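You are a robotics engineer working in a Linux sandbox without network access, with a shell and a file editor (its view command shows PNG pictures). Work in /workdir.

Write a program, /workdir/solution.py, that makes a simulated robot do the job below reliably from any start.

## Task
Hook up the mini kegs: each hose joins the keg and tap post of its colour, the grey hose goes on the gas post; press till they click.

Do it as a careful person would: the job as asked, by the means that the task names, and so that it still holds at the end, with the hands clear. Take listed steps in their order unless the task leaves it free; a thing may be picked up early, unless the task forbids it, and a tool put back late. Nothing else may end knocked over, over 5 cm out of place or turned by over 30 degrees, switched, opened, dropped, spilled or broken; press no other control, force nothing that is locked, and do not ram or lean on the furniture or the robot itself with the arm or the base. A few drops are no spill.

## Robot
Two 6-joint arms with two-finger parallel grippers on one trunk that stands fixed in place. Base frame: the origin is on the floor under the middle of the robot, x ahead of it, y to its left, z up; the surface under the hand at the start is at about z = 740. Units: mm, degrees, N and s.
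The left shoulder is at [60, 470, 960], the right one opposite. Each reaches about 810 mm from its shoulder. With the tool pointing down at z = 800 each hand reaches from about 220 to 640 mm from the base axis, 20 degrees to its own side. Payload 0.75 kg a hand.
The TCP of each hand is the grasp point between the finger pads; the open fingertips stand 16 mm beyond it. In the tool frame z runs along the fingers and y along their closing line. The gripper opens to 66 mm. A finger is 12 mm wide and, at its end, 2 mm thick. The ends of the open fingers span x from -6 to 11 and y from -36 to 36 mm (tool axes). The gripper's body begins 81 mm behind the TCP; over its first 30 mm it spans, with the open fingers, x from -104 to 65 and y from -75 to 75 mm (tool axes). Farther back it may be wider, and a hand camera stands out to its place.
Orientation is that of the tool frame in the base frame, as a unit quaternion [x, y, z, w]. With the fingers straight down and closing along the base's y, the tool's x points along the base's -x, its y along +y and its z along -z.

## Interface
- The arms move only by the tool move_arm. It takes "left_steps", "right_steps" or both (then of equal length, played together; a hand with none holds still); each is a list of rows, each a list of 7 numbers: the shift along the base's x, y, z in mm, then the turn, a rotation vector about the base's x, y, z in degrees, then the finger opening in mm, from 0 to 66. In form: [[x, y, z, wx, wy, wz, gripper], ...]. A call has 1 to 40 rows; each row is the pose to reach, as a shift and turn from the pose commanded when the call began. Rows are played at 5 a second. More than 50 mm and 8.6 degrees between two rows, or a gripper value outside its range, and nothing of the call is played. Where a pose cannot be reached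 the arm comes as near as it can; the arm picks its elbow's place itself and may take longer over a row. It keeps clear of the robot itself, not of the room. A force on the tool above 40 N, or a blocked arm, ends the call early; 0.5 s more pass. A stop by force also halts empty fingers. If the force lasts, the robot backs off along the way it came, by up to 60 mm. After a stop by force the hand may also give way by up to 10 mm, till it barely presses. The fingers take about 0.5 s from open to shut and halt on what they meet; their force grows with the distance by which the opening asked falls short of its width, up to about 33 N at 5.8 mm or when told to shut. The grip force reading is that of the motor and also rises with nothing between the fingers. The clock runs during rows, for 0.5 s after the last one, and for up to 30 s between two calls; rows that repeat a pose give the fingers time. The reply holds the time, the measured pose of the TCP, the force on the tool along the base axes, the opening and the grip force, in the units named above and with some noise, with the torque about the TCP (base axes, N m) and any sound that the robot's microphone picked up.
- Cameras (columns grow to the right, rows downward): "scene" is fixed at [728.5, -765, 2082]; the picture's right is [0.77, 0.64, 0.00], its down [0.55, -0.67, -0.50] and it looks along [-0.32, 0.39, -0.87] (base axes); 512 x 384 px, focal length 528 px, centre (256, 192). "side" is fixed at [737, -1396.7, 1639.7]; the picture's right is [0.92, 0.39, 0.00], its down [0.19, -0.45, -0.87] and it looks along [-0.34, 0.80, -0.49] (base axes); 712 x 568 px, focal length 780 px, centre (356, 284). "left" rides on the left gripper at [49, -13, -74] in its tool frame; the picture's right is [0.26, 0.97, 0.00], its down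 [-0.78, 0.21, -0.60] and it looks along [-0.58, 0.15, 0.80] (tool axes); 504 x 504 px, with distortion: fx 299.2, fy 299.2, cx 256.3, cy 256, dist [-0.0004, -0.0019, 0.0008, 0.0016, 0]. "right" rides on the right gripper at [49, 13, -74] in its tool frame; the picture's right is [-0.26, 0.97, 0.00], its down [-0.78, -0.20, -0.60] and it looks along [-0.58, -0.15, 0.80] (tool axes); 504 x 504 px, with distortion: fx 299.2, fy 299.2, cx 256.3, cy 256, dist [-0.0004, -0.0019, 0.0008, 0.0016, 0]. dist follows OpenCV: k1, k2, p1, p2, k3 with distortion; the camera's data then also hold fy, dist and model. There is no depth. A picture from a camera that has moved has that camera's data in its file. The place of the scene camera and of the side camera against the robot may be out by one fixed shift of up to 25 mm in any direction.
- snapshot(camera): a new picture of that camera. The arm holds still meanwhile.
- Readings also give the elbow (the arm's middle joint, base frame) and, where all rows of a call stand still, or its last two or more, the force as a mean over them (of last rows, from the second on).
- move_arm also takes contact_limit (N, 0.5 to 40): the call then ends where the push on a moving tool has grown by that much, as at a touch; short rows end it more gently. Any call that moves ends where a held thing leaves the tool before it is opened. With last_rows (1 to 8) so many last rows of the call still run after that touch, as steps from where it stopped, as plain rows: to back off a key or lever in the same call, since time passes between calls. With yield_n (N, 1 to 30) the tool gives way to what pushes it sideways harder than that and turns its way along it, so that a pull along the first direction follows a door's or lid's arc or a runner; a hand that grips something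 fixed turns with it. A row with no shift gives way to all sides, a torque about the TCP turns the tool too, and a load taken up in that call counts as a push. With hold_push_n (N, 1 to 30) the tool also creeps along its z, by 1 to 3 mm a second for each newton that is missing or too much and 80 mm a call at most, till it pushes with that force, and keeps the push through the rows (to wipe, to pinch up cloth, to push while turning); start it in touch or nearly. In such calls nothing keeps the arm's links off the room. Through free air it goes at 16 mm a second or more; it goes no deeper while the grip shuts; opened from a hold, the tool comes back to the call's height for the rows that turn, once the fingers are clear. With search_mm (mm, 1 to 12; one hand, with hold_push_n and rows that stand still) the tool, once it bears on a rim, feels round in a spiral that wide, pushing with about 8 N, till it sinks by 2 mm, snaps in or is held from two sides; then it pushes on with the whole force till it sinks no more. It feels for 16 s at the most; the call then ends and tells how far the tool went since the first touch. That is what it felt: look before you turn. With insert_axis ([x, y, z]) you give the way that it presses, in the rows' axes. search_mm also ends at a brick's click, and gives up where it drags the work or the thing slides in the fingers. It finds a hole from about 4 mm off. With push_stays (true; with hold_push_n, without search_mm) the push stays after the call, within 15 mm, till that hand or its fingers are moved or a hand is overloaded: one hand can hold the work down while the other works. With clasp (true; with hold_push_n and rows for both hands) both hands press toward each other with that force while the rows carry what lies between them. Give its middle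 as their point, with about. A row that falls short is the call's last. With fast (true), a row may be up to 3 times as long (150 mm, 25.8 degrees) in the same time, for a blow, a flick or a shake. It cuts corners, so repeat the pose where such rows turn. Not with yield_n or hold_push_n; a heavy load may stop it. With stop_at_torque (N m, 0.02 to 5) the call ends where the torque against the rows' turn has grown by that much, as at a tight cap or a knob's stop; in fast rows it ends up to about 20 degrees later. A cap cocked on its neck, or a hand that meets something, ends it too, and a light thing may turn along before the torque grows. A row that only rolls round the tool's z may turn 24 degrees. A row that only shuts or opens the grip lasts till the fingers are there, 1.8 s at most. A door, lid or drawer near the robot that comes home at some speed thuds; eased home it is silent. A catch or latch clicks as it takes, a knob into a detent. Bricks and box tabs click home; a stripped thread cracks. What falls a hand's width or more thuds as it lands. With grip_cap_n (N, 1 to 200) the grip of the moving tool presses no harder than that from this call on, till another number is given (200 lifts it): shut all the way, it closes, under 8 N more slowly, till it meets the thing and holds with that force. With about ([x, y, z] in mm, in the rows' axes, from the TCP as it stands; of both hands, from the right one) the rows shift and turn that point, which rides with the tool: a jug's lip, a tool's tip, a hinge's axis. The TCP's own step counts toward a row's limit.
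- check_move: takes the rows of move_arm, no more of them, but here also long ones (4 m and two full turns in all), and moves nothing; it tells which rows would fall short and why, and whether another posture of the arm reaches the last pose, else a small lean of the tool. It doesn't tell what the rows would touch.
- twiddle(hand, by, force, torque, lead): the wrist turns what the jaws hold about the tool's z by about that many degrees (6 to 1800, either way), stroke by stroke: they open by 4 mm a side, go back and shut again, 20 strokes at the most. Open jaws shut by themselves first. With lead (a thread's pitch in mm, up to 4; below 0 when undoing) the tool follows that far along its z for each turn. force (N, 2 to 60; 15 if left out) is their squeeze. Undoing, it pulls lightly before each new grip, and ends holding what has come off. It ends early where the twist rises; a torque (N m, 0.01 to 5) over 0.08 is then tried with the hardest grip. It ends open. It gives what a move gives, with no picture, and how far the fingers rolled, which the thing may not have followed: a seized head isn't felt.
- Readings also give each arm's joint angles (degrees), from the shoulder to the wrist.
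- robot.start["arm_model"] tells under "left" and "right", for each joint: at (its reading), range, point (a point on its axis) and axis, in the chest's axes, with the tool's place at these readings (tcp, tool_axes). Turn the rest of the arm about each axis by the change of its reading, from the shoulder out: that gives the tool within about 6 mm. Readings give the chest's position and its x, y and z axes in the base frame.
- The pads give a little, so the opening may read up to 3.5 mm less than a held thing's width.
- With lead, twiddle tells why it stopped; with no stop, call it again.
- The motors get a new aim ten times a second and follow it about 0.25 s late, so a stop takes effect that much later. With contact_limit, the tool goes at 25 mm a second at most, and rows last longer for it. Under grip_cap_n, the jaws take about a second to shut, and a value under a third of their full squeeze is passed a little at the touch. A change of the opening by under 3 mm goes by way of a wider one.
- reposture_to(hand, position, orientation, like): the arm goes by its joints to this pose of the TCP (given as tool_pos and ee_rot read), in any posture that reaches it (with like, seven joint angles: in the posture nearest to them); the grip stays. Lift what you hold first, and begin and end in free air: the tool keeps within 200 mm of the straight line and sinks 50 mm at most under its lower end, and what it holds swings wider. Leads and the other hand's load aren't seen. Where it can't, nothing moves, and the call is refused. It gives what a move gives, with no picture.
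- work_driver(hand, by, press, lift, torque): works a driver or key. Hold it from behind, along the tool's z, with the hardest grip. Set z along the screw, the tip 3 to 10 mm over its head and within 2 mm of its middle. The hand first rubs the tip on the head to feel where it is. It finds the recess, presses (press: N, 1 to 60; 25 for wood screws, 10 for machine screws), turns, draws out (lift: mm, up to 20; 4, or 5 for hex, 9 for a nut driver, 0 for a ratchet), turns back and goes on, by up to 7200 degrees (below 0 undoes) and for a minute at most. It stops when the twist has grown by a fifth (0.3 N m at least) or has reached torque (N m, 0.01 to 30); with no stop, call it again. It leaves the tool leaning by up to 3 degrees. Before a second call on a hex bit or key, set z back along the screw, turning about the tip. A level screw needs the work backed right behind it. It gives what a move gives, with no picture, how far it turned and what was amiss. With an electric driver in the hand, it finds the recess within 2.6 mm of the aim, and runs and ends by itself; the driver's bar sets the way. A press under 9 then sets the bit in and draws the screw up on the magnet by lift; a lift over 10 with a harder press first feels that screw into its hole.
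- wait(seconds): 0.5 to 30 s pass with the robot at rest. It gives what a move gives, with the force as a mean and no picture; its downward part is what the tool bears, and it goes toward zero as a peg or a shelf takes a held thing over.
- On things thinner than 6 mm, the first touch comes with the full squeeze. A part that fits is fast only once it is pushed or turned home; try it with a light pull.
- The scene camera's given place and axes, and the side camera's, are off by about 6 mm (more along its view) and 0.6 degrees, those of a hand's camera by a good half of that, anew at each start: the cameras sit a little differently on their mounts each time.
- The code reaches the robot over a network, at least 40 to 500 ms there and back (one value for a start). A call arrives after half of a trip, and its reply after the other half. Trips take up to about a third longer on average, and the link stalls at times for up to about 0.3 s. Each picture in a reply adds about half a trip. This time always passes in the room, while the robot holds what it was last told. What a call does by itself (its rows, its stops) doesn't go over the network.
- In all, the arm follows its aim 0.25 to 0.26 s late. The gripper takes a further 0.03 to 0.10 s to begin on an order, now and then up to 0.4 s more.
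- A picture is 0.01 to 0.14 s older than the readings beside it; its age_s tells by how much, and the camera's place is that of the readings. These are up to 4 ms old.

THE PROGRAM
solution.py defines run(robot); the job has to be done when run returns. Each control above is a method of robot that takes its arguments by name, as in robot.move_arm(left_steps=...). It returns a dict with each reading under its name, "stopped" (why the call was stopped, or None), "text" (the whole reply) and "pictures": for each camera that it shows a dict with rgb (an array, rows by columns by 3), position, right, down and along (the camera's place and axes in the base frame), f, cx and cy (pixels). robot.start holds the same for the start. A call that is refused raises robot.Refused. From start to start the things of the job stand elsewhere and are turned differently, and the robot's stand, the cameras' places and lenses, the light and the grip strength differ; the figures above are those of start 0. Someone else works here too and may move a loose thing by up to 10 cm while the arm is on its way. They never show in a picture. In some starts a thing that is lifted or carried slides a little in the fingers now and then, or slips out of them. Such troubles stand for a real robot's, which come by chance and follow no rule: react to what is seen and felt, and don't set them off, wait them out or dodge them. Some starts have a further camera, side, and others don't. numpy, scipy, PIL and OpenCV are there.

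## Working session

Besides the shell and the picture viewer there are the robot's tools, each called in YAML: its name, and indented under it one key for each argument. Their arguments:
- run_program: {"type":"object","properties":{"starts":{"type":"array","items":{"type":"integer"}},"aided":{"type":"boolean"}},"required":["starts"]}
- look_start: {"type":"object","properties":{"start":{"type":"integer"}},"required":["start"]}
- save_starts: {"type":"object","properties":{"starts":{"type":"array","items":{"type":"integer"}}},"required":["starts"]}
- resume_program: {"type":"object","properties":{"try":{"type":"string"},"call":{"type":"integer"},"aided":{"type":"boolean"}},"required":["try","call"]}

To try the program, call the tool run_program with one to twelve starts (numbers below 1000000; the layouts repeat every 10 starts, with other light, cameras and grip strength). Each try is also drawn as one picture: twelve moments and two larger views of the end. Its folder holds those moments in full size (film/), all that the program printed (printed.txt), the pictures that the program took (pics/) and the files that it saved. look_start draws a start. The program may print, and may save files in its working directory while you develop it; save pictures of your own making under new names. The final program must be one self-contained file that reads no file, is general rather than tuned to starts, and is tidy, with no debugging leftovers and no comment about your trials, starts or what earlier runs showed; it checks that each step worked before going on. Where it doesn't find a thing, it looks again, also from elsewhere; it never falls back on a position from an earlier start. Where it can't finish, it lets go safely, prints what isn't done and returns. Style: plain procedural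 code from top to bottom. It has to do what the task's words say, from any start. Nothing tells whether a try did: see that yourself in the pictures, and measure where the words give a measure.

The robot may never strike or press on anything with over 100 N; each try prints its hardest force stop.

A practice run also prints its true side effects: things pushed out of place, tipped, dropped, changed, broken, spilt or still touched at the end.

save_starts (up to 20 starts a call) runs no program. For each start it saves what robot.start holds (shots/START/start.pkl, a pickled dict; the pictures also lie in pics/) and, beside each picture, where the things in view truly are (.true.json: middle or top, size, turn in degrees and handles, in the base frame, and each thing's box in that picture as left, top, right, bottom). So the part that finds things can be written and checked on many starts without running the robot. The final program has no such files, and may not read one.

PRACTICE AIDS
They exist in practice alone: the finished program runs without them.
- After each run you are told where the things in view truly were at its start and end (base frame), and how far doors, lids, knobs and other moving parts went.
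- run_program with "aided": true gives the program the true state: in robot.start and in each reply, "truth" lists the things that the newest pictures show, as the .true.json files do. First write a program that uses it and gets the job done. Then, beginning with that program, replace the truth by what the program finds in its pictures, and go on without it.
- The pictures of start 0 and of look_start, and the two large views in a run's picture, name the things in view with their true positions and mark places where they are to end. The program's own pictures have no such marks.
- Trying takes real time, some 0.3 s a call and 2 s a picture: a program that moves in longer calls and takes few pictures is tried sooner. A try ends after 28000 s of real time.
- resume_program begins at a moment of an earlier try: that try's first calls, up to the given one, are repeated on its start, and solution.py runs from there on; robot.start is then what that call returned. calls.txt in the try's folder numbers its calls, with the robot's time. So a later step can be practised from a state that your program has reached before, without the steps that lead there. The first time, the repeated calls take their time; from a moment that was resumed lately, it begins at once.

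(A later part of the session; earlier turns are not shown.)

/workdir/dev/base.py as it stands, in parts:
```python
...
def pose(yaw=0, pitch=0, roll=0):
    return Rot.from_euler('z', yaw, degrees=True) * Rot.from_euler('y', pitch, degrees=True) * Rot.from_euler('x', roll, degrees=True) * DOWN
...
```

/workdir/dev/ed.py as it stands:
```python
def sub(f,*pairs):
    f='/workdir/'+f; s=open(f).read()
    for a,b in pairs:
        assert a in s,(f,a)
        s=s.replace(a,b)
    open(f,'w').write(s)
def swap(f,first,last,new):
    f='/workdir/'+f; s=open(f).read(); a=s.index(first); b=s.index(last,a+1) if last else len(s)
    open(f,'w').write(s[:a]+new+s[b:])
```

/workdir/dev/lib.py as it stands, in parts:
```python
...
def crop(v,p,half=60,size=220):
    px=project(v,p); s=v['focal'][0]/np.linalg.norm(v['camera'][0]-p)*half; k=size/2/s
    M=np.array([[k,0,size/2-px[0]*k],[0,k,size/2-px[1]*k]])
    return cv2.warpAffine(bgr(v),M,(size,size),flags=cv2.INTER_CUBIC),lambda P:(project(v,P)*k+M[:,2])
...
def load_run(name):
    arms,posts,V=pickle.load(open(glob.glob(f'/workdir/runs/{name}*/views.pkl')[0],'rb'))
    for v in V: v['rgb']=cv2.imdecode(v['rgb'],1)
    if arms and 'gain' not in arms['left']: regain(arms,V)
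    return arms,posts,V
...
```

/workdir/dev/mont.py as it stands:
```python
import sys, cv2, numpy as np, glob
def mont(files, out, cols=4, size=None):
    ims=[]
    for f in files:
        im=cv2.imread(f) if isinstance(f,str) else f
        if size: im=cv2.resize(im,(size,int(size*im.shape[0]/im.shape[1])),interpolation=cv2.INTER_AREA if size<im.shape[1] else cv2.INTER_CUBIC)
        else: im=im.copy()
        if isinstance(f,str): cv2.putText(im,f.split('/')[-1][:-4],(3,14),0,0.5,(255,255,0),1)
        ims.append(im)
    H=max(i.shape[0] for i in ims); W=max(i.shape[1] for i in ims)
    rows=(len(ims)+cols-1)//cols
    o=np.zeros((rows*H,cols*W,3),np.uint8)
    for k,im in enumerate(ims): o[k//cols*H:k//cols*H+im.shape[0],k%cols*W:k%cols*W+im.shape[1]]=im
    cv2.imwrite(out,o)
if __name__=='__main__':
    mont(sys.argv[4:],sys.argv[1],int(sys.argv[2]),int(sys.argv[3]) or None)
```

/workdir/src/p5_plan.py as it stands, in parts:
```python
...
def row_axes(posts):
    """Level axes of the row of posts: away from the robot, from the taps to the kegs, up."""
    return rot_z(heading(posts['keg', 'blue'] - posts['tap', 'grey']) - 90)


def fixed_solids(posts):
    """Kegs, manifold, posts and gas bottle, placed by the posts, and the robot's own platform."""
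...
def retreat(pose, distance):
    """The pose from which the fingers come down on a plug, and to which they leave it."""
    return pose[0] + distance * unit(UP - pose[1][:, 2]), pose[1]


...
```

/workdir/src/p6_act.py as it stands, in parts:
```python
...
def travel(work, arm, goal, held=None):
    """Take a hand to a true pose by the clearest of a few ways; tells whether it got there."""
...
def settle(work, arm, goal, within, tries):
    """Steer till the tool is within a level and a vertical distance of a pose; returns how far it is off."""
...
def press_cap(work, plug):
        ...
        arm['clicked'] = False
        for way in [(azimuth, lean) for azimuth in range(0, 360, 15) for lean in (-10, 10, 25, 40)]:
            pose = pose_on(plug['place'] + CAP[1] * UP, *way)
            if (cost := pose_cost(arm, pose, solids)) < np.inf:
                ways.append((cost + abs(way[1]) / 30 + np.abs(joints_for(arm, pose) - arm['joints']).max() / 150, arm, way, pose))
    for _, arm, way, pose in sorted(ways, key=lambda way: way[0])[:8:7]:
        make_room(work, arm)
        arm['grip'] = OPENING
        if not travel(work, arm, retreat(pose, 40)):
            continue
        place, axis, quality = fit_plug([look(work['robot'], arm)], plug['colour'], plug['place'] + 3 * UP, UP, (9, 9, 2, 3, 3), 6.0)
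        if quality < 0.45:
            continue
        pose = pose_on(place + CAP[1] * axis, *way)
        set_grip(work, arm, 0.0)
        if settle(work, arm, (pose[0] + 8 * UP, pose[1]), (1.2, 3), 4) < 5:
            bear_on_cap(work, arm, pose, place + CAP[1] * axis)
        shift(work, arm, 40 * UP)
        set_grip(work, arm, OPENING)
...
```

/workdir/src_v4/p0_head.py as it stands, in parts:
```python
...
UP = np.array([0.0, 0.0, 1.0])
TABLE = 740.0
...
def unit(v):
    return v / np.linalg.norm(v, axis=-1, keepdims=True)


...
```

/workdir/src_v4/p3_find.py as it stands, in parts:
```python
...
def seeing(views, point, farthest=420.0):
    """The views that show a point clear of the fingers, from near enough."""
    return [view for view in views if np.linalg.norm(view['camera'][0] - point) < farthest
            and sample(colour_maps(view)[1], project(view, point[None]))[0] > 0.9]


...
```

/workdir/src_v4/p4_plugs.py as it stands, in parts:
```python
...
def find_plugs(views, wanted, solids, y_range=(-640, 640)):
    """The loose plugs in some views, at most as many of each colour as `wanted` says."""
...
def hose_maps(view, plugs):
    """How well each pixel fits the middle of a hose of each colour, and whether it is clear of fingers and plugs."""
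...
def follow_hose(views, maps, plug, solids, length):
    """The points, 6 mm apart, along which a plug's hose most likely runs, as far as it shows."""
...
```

View /workdir/v/a.png

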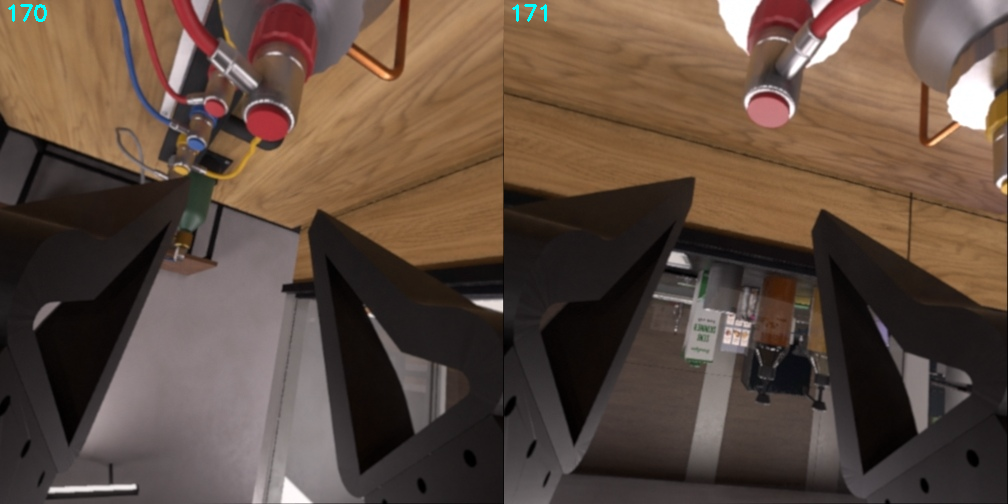

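```bash
cd /workdir && cat dev/lib.py dev/show.py | head -80
```

```text
import pickle, sys, glob, time
sys.path.insert(0,'/workdir/dev')
for _f in sorted(glob.glob('/workdir/src/p*.py')): exec(compile(open(_f).read(),_f,'exec'))
from mont import mont
np.set_printoptions(precision=1,suppress=True,linewidth=200)
def unpack(views):
    for v in views: v['rgb']=cv2.imdecode(v['rgb'],1)
    return views
def regain(arms,V):
    for h in HANDS: arms[h]['gain']=colour_gain([v for v in V[:20] if v['hand']==h]); arms[h]['sounds']=[]
    for v in V: v['gain']=arms[v['hand']]['gain']
def load(n):
    arms,views,truth=pickle.load(open(f'/workdir/cache/survey{n}.pkl','rb'))
    regain(arms,unpack(views)); return arms,views,truth
def true_plugs(truth):
    out=[]
    for t in truth:
        if 'plug' in t['name']:
            b=towards(t['yaw']-90); out.append((t['name'].split()[0],np.array(t['centre'])-4.5*b,t['yaw']-90,t['tilt']))
    return out
def bgr(v): return np.ascontiguousarray(v['rgb'][...,::-1])
def crop(v,p,half=60,size=220):
    px=project(v,p); s=v['focal'][0]/np.linalg.norm(v['camera'][0]-p)*half; k=size/2/s
    M=np.array([[k,0,size/2-px[0]*k],[0,k,size/2-px[1]*k]])
    return cv2.warpAffine(bgr(v),M,(size,size),flags=cv2.INTER_CUBIC),lambda P:(project(v,P)*k+M[:,2])
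def draw_plug(im,f,pl,col=(0,255,0)):
    for part in (COLLAR,CAP):
        cv2.polylines(im,[cv2.convexHull((f(rims(pl['place'],pl['axis'],part))*8).astype(np.int32))],True,col,1,cv2.LINE_AA,3)
    if pl.get('barb') is not None:
        b=pl['place']+32*pl['axis']; cv2.polylines(im,[(f(np.array([b+12*pl['barb'],b+35*pl['barb']]))*8).astype(np.int32)],False,(255,0,255),1,cv2.LINE_AA,3)
def load_run(name):
    arms,posts,V=pickle.load(open(glob.glob(f'/workdir/runs/{name}*/views.pkl')[0],'rb'))
    for v in V: v['rgb']=cv2.imdecode(v['rgb'],1)
    if arms and 'gain' not in arms['left']: regain(arms,V)
    return arms,posts,V
def mark(v,plugs):
    im=bgr(v).copy()
    for p in plugs:
        if project(v,middle(p)).min()>0: draw_plug(im,lambda P:project(v,P),p)
    cv2.putText(im,str(v.get('n','')),(5,20),0,.7,(255,255,0),2)
    return im
HC=[(40,40,255),(0,220,255),(255,120,30),(200,200,200)]
def cloud(P,C,spot,half=110,k=1.5,plugs=()):
    n=int(2*half*k); top=np.zeros((n,n,3),np.uint8)+30; side=np.zeros((int(150*k),n,3),np.uint8)+50
    for i in np.argsort(P[:,2]):
        p=P[i]-spot; cv2.circle(top,(int(n/2-p[1]*k),int(n/2-p[0]*k)),2,tuple(c*(.45+.55*min(1,(P[i,2]-TABLE)/70)) for c in HC[C[i]]),-1)
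        cv2.circle(side,(int(n/2-p[1]*k),int(side.shape[0]-(P[i,2]-TABLE)*k-3)),2,HC[C[i]],-1)
    for pl in plugs:
        draw_plug(top,lambda Q:n/2-(Q-spot)[...,1::-1]*k,pl); draw_plug(side,lambda Q:np.stack([n/2-(Q-spot)[...,1]*k,side.shape[0]-3-(Q[...,2]-TABLE)*k],-1),pl)
    return np.vstack([top,side])
# python dev/show.py RUN 1,2,3 [cols] [size]
exec(open('/workdir/dev/lib.py').read())
arms,posts,V=load_run(sys.argv[1])
ns=[int(x) for x in sys.argv[2].split(',')]
cols=int(sys.argv[3]) if len(sys.argv)>3 else 3
ims=[]
for n in ns:
    im=bgr(V[n]).copy(); cv2.putText(im,str(n),(5,20),0,.7,(255,255,0),2); ims.append(im)
while len(ims)%cols: ims.append(ims[0]*0)
out=np.vstack([np.hstack(ims[i:i+cols]) for i in range(0,len(ims),cols)])
if len(sys.argv)>4: out=cv2.resize(out,None,fx=float(sys.argv[4]),fy=float(sys.argv[4]),interpolation=cv2.INTER_AREA)
cv2.imwrite('/workdir/v/a.png',out)
```

```bash
cd /workdir && cat > /tmp/e4.py <<'EOF'
import sys; sys.path.insert(0, '/workdir/dev')
from ed import *
sub('src/p6_act.py',
 ("""        if not travel(work, arm, retreat(pose, 40)):
            continue
""", """        if not travel(work, arm, retreat(pose, 45)):
            continue
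        settle(work, arm, (pose[0] + 22 * (UP + unit(pose[1][:, 0] * [1, 1, 0])), pose[1]), (6, 6), 2)
"""))
EOF
python /tmp/e4.py; for d in runs/0[0-2]* runs/043*; do grep -H -B3 "held thing left" $d/dbg.txt 2>/dev/null | grep -E "held thing left|hand #" | tail -n 6 | sed -E 's/runs.//; s/.dbg.txt//; s/pad.*//; s/\(.*hand\): the held thing left the tool//' | awk '/hand #/{last=$2} /row/{print $0, "dt", $2-last}' | cut -c1-120; done
```

```text
016_start101: 589     ! ['right'] stopped in row 16 ; the commanded pose is now the measured one None (array([ 453. , -2
021_start123: 165     ! ['left'] row 10  None [389.3 265.  862.2] 0.1 dt 4
021_start124: 526     ! ['right'] row 4  None [382.5  64.1 808.7] 0.2 dt 526
021_start125: 892     ! ['right'] row 8  None [ 481.2 -425.5  881.1] 0.2 dt 3
021_start128:1560     ! ['left'] row 4  thud [ 567.   283.8 1020. ] 0.0 dt 0
023_start126: 143     ! ['left'] row 3  None [528.3  89.5 988.2] 0.2 dt 143
024_start120: 589     ! ['right'] row 6  None [ 470.1 -167.8  868.1] 0.0 dt 589
025_start133: 506     ! ['left'] row 2  None [519.8 -17.2 931.3] 0.0 dt 13
025_start135: 732     ! ['left'] row 7  None [356.9 145.7 873.6] 0.1 dt 3
043_start139: 469     ! ['left'] row 8  None [424.8 237.7 924.3] 0.3 dt 3
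043_start139: 675     ! ['right'] row 7  None [ 446.6 -216.7  896.3] 0.1 dt 3
```

```bash
cd /workdir && grep -v -E "refit|hoses|post |grip 2[23]" runs/024_start120/dbg.txt | cut -c1-190 | head -70
```

```text
  45  stock 3.1s [17, 18, 19] red[318 247 761] t0 b147 m0.52; red[ 315 -315  762] t3 b69 m0.46; yel[304 210 764] t3 b-115 m0.54; yel[ 297 -350  762] t2 b-59 m0.49; blu[375 181 762] t0 b28 m0
  45 ready 32s {'kr': [485, -44, 919], 'kb': [486, 218, 919], 'ky': [485, 88, 919], 'tr': [482, -174, 824], 'tb': [482, -243, 823], 'ty': [481, -313, 822], 'tg': [480, -384, 822]}
  90  stock 3.1s [20, 21, 22] red[318 247 762] t0 b147 m0.60; yel[304 210 764] t2 b-116 m0.55; blu[375 181 762] t1 b27 m0.51 | all 7
 116  stock 3.9s [23, 24, 25] red[ 315 -315  762] t2 b69 m0.54; yel[ 297 -350  762] t1 b-58 m0.44; blu[ 371 -379  763] t8 b69 m0.40; gre[ 339 -365  764] t11 b-38 m0.25 | all 7
 135  stock 3.1s [26, 27, 28] red[ 315 -314  762] t2 b69 m0.55; yel[ 298 -349  762] t2 b-57 m0.54; blu[ 371 -378  763] t8 b69 m0.46; gre[ 338 -365  765] t11 b-36 m0.24 | all 7
 153  stock 1.7s [29, 30, 31] red[318 246 762] t0 b147 m0.60; yel[303 210 763] t3 b-114 m0.64; blu[375 181 763] t1 b28 m0.54 | all 7
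 179  stock 3.4s [32, 33, 34] red[ 315 -315  762] t2 b69 m0.53; yel[ 298 -350  763] t2 b-58 m0.42; blu[ 371 -379  763] t8 b70 m0.40; gre[ 339 -365  764] t12 b-37 m0.26 | all 7
 179 JOB 3.3s SLIDE tap red right (26, 0, 0, 0) 0.2 red[ 315 -315  762] t2 b69 m0.53 [49.5  7.2 -0. ]
 209   LEFT red[ 364 -307  762] t2 b68 m0.00
 227  stock 3.8s [36, 37, 38] red[ 359 -309  766] t21 b66 m0.53; yel[ 332 -340  766] t26 b-52 m0.48; blu[ 400 -384  761] t0 b83 m0.35; gre[ 370 -368  766] t15 b-58 m0.23 | all 7
 240  stock 2.9s [39, 40, 41] red[ 358 -309  765] t21 b66 m0.50; yel[ 309 -336  768] t35 b83 m0.33; blu[ 399 -383  761] t0 b84 m0.45; gre[ 370 -368  765] t15 b-57 m0.30 | all 7
 254  stock 2.8s [42, 43, 44] red[ 358 -309  765] t21 b66 m0.52; yel[ 331 -340  766] t25 b-51 m0.48; blu[ 399 -383  761] t1 b83 m0.38; gre[ 370 -368  765] t15 b-58 m0.26 | all 7
 254 JOB 2.9s SLIDE tap red right (27, 15, 0, 0) 4.9 red[ 358 -309  765] t21 b66 m0.52 [-48.7  30.9  -0. ]
 281   LEFT red[ 308 -278  765] t23 b67 m0.00
 294  stock 3.5s [46, 47, 48] red[ 311 -290  765] t16 b61 m0.52; yel[ 306 -330  755] t88 b-87 m0.50; gre[ 375 -373  769] t42 b-90 m0.17 | all 7
 313  stock 2.1s [49, 50, 51] red[ 311 -290  765] t15 b61 m0.55; yel[ 306 -330  756] t87 b66 m0.53; blu[ 400 -383  761] t0 b84 m0.45; gre[ 370 -368  765] t15 b-57 m0.30 | all 7
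 313 JOB 2.8s STAND tap grey right (26, 0, 30, 0) 5.0 gre[ 370 -368  765] t15 b-57 m0.30 
 331   hand #53 open22.9 pad[-0.   0.2 25.8] lean2 roll0.2 q0.80
 336   hand #54 open22.9 pad[ 0.2  0.4 25.6] lean2 roll-0.1 q0.91
 343   LEFT gre[ 347 -462  763] t1 b1 m0.00
 353  stock 3.1s [55, 56, 57] red[ 311 -289  765] t14 b61 m0.50; yel[ 306 -329  755] t90 b-104 m0.56; blu[ 399 -383  761] t0 b84 m0.51; gre[ 346 -461  764] t7 b-8 m0.43 | all 7
 368  stock 2.1s [58, 59, 60] red[ 318 -278  749] t96 b4 m0.20; yel[ 306 -330  755] t89 b77 m0.47; blu[ 399 -383  761] t0 b84 m0.52; gre[ 345 -462  764] t8 b-8 m0.36 | all 7
 385  stock 2.5s [61, 62, 63] red[ 311 -290  765] t15 b61 m0.51; yel[ 306 -330  755] t88 b-89 m0.50; blu[ 400 -384  761] t0 b84 m0.48; gre[ 345 -462  762] t8 b-8 m0.37 | all 7
 403  stock 1.8s [64, 65, 66] red[ 312 -290  765] t15 b61 m0.56; yel[ 306 -330  756] t87 b-97 m0.47; blu[ 400 -383  761] t0 b84 m0.51; gre[ 346 -461  763] t8 b-9 m0.35 | all 7
 403 JOB 1.6s SEAT tap blue right (27, 15, 345, 0) 0.6 blu[ 400 -383  761] t0 b84 m0.51 
 420   hand #68 open22.8 pad[-0.5  0.  25.8] lean15 roll0.1 q1.00
 425   hand #69 open22.7 pad[-0.4 -0.1 25.8] lean15 roll0.2 q0.98
 439   PRESS ok b150 [-1.9  0.6  2.9]19 [-1.9  0.6 -1.3]20 n8
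 460  stock 1.5s [70, 71, 72] red[318 248 762] t0 b130 m0.62; yel[302 215 763] t0 b-118 m0.58; blu[375 182 763] t0 b36 m0.52 | all 6
 460 JOB 2.0s SEAT keg blue left (27, 30, 0, 0) 0.5 blu[375 182 763] t0 b36 m0.52 
 476   hand #74 open22.7 pad[-0.2 -0.2 28.3] lean30 roll0.2 q0.92
 485   hand #75 open22.7 pad[-0.2 -0.2 28.4] lean30 roll0.3 q0.79
 496   PRESS ok b-105 [1.1 0.2 2. ]16 [ 1.   0.3 -1.9]17 n7
 519  stock 1.8s [76, 77, 78] red[ 307 -289  766] t20 b65 m0.53; yel[ 305 -330  754] t95 b-115 m0.41; gre[ 345 -461  763] t8 b-9 m0.40 | all 5
 519 JOB 1.2s SEAT tap red right (27, -20, 0, 0) 0.6 red[ 307 -289  766] t20 b65 m0.53 
 538   hand #80 open22.9 pad[-0.2 -0.1 27.3] lean-20 roll-0.1 q0.94
 543   hand #81 open22.9 pad[-0.3 -0.2 27. ] lean-19 roll-0.0 q0.76
 554   PRESS MISS b135 [-0.5  3.8 15.6]8 n3
 558   hand #82 open22.9 pad[-0.3 -0.4 27.4] lean-20 roll0.2 q0.73
 580   grip 27.7
 588   PRESS MISS b135 [-2.   3.8 15. ]10 [-4.2  8.6  5.2]21 [-5.3  8.4  5. ]20 [-6.3  8.1  4.2]23 [-7.3  7.9  3. ]36 [-7.9  7.6  3.3]2 [-7.9  7.7  3. ]14 [-9.   7.9  1.5]19 [-11.5   8.5  -1
 589     ! ['right'] row 6 (right hand): the held thing left the tool None [ 470.1 -167.8  868.1] 0.0
 589   settle off [ 6.8  0.4 31.5] (5, 12)
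 589   LOST red[ 474 -172  762] t0 b134 m0.00
 601  stock 1.5s [83, 84, 85]  | all 4
 656  stock 3.3s [103, 104, 105] red[318 250 761] t0 b117 m0.50; yel[301 218 762] t0 b-125 m0.57; gre[ 345 -461  764] t6 b-10 m0.34 | all 3
 656 SEARCHED
 674  stock 1.9s [106, 107, 108] red[318 250 762] t0 b118 m0.61; yel[302 218 763] t1 b-127 m0.55 | all 3
 674 JOB 2.4s SEAT keg yellow left (27, 15, 180, 12) 0.9 yel[302 218 763] t1 b-127 m0.55 
 700   hand #110 open22.9 pad[ 1.5 -0.6 28.6] lean14 roll1.2 q0.89
 706   hand #111 open22.9 pad[ 1.6 -1.  28.8] lean14 roll1.8 q0.95
 722   PRESS ok b135 [-0.7  0.8  3.6]16 [-0.9  1.6 -0.1]17 n9
 741  stock 1.2s [112, 113, 114] red[318 249 762] t0 b116 m0.61 | all 2
 741 JOB 1.1s SEAT keg red left (26, 45, 165, 0) 2.5 red[318 249 762] t0 b116 m0.61 
 758   hand #116 open23.3 pad[ 0.3 -0.2 25.7] lean45 roll0.2 q1.00
 764   hand #117 open23.3 pad[-0.6 -0.2 25.8] lean52 roll0.6 q0.97
 772   PRESS MISS b165 [-0.  -1.9 17.7]10 n3
 777   hand #118 open23.4 pad[-1.   0.2 26.2] lean52 roll0.5 q0.79
 784   PRESS MISS b179 [-1.3 -0.7 17.2]9 n3
 787   hand #119 open23.4 pad[-1.   0.3 26.3] lean52 roll0.4 q0.73
 818   PRESS MISS b179 [ 2.6  1.  12.8]5 [2.9 0.8 6.7]11 [2.8 1.  6.5]18 [2.6 1.5 5.4]26 [2.2 1.5 4.2]-2 [2.  1.3 4.8]-0 [1.8 1.7 4.3]13 [1.9 1.8 3.3]22 [1.6 2.1 2.3]29 n19
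 822   hand #120 open22.8 pad[-3.2 -0.5 26.2] lean52 roll1.3 q0.62
 851   PRESS MISS b179 [-0.3  1.3 14.6]3 [0.8 1.5 7.7]4 [0.7 1.6 7.3]14 [-0.7  2.2  4.1]20 [-2.6  2.6  0.6]-1 [-2.4  2.3  2.3]0 [-2.7  2.7  1.9]11 [-3.   3.   1.7]20 [-4.6  3.3 -1.6]26 n19
 860   hand #121 open21.3 pad[-12.2  -0.2  22.2] lean46 roll1.2 q0.97
 868   LEFT red[360 209 764] t6 b124 m0.00
 881  stock 1.3s [122, 123, 124] red[359 207 762] t0 b104 m0.61 | all 2
 881 JOB 1.2s SEAT keg red left (26, 45, 180, 0) 1.9 red[359 207 762] t0 b104 m0.61 
 901   hand #126 open23.0 pad[-0.3  0.2 26.6] lean45 roll-0.1 q0.90
 908   hand #127 open23.0 pad[-0.   0.4 26.2] lean45 roll-0.5 q0.60
 926   PRESS ok b149 [1.1 0.5 4.2]20 [ 0.3  1.1 -0.2]25 n10
```

View /workdir/start0/pics/000_side.png

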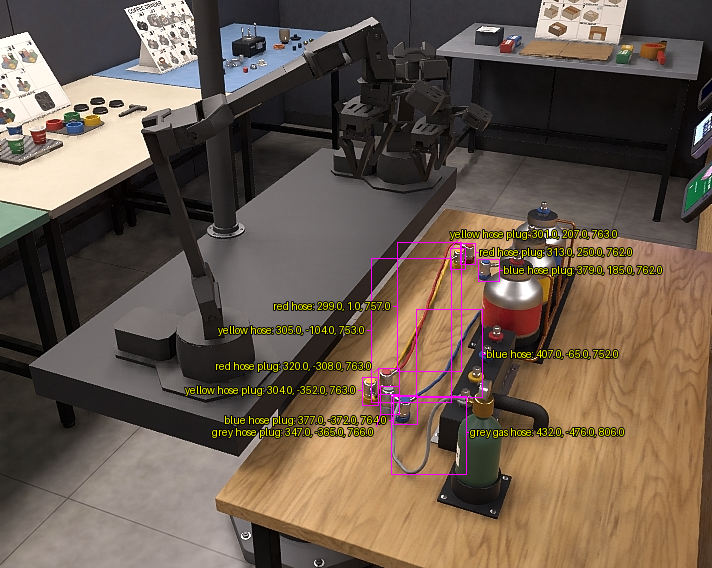

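```bash
cd /workdir && grep -E "SLIDE" -B6 runs/025_start136/dbg.txt | cut -c1-220 | head -20; cat > dev/t44.py <<'EOF'
exec(open('/workdir/dev/lib.py').read())
for a in sys.argv[1:]:
    run, ns = a.split(':'); ns=[int(x) for x in ns.split(',')]
    arms,posts,V=load_run(run); fixed=fixed_solids(posts)
    for n in ns:
        views=V[n:n+3]
        y=np.mean([v['camera'][0][1] for v in views])
        plugs=find_plugs(views,dict(red=1,yellow=1,blue=1,grey=1),fixed,(y-170,y+170))
        maps=[hose_maps(v,plugs) for v in views]
        for p in plugs:
            h=follow_hose(views,maps,p,fixed,240)
            for o in plugs:
                if o is p: continue
                off=h-o['place']; g=np.linalg.norm(off[:,:2],axis=1); k=np.argmin(g)
                if g[k]<16: print(run,n,p['colour'],'in',o['colour'],'k',k,len(h),'gap %.1f'%g[k],'z',off[max(k-3,0):k+4,2])
EOF
python dev/t44.py 024:23,26,32,36,46,55 025_start136:20,23,26,29; ls runs | grep -E "start(0|100|110|120)$" | tr '\n' ' '
```

```text
 142  stock 2.0s [29, 30, 31] red[404 379 762] t0 b29 m0.51; yel[305 286 761] t0 b136 m0.65; blu[424 286 762] t0 b125 m0.45 | all 7
 142   hoses yel n41 lead82 w129 c171;
 158  stock 2.0s [32, 33, 34] red[405 379 762] t0 b31 m0.56; yel[306 285 762] t1 b136 m0.56; blu[425 286 762] t1 b125 m0.48 | all 7
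 158   hoses blu n41 lead97 w141 c224;
 177  stock 1.7s [35, 36, 37] red[ 424 -124  762] t0 b-132 m0.51; yel[ 363 -245  762] t1 b170 m0.60; blu[ 430 -271  762] t0 b77 m0.51 | all 7
 177   hoses blu n41 lead15 w16 c33;
 177 JOB 1.4s SLIDE tap blue right (26, 0, 0, 0) 0.4 blu[ 430 -271  762] t0 b77 m0.51 [-68.3 -49.4   0. ]
024 23 yellow in red k 16 41 gap 2.8 z [20.  20.5 20.7 21.  21.7 22.6 24. ]
024 23 grey in blue k 0 25 gap 6.3 z [38.1 40.2 44.  49.6]
024 26 yellow in red k 17 41 gap 2.4 z [14.9 14.2 13.9 14.2 14.3 14.5 15. ]
024 26 yellow in grey k 2 41 gap 15.4 z [28.6 30.5 34.5 31.4 25.5 20.3]
024 26 grey in blue k 0 30 gap 5.6 z [36.4 40.  44.7 45.7]
024 32 yellow in red k 13 41 gap 1.9 z [20.  20.8 21.2 21.5 22.  22.5 23.1]
024 32 grey in blue k 0 22 gap 6.4 z [39.2 40.2 40.3 45.8]
024 36 grey in blue k 0 41 gap 15.1 z [44.  48.8 52.5 56.9]
025_start136 23 blue in red k 20 41 gap 5.5 z [49.4 48.7 47.2 45.7 44.5 43.7 43. ]
007_start0 016_start100 018_start100 019_start100 020_start110 021_start120 024_start120 
```

```bash
cd /workdir && cat > dev/t45.py <<'EOF'
exec(open('/workdir/dev/lib.py').read())
ims=[]
for run in sys.argv[1:]:
    arms,posts,V=load_run(run); fixed=fixed_solids(posts); views=V[:20]
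    p=find_plugs(views,dict(grey=1),fixed)[0]
    maps=[hose_maps(v,[p]) for v in views]
    h=follow_hose(views,maps,p,fixed,500); A=row_axes(posts); g=posts['tap','grey']*[1,1,0]+TABLE*UP
    print(run,len(h),*[np.round((q-g)@A).astype(int) for q in h[[-12,-8,-4,-1]]])
    spot=g+A@[0,-110,130]
    for v in sorted(seeing(views,spot),key=lambda v:np.linalg.norm(v['camera'][0]-spot))[:2]:
        im,f=crop(v,spot,110,250)
        for q in f(h[-20::2]): cv2.circle(im,tuple(int(c) for c in q),1,(0,255,0),-1)
        ims.append(im)
while len(ims)%4: ims.append(ims[0]*0)
cv2.imwrite('/workdir/v/a.png',np.vstack([np.hstack(ims[i:i+4]) for i in range(0,len(ims),4)]))
EOF
python dev/t45.py 043_start137 043_start138 043_start139 043_start141 043_start142 025_start133
```

```text
043_start137 52 [-76 -85 101] [-59 -95 115] [ -43 -102  131] [ -30 -106  143]
043_start138 32 [ -23 -131    4] [ -14 -149    4] [   3 -163   12] [  14 -167   25]
043_start139 57 [-49 -95 100] [ -39 -101  121] [ -26 -107  140] [ -14 -110  153]
043_start141 56 [ -18 -129   93] [ -22 -123  116] [ -17 -119  138] [ -11 -116  155]
043_start142 76 [   4 -104  197] [ 20 -96 212] [  39 -107  218] [  53 -119  218]
025_start133 56 [-39 -73 109] [-30 -87 126] [-20 -98 145] [  -9 -109  154]
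```

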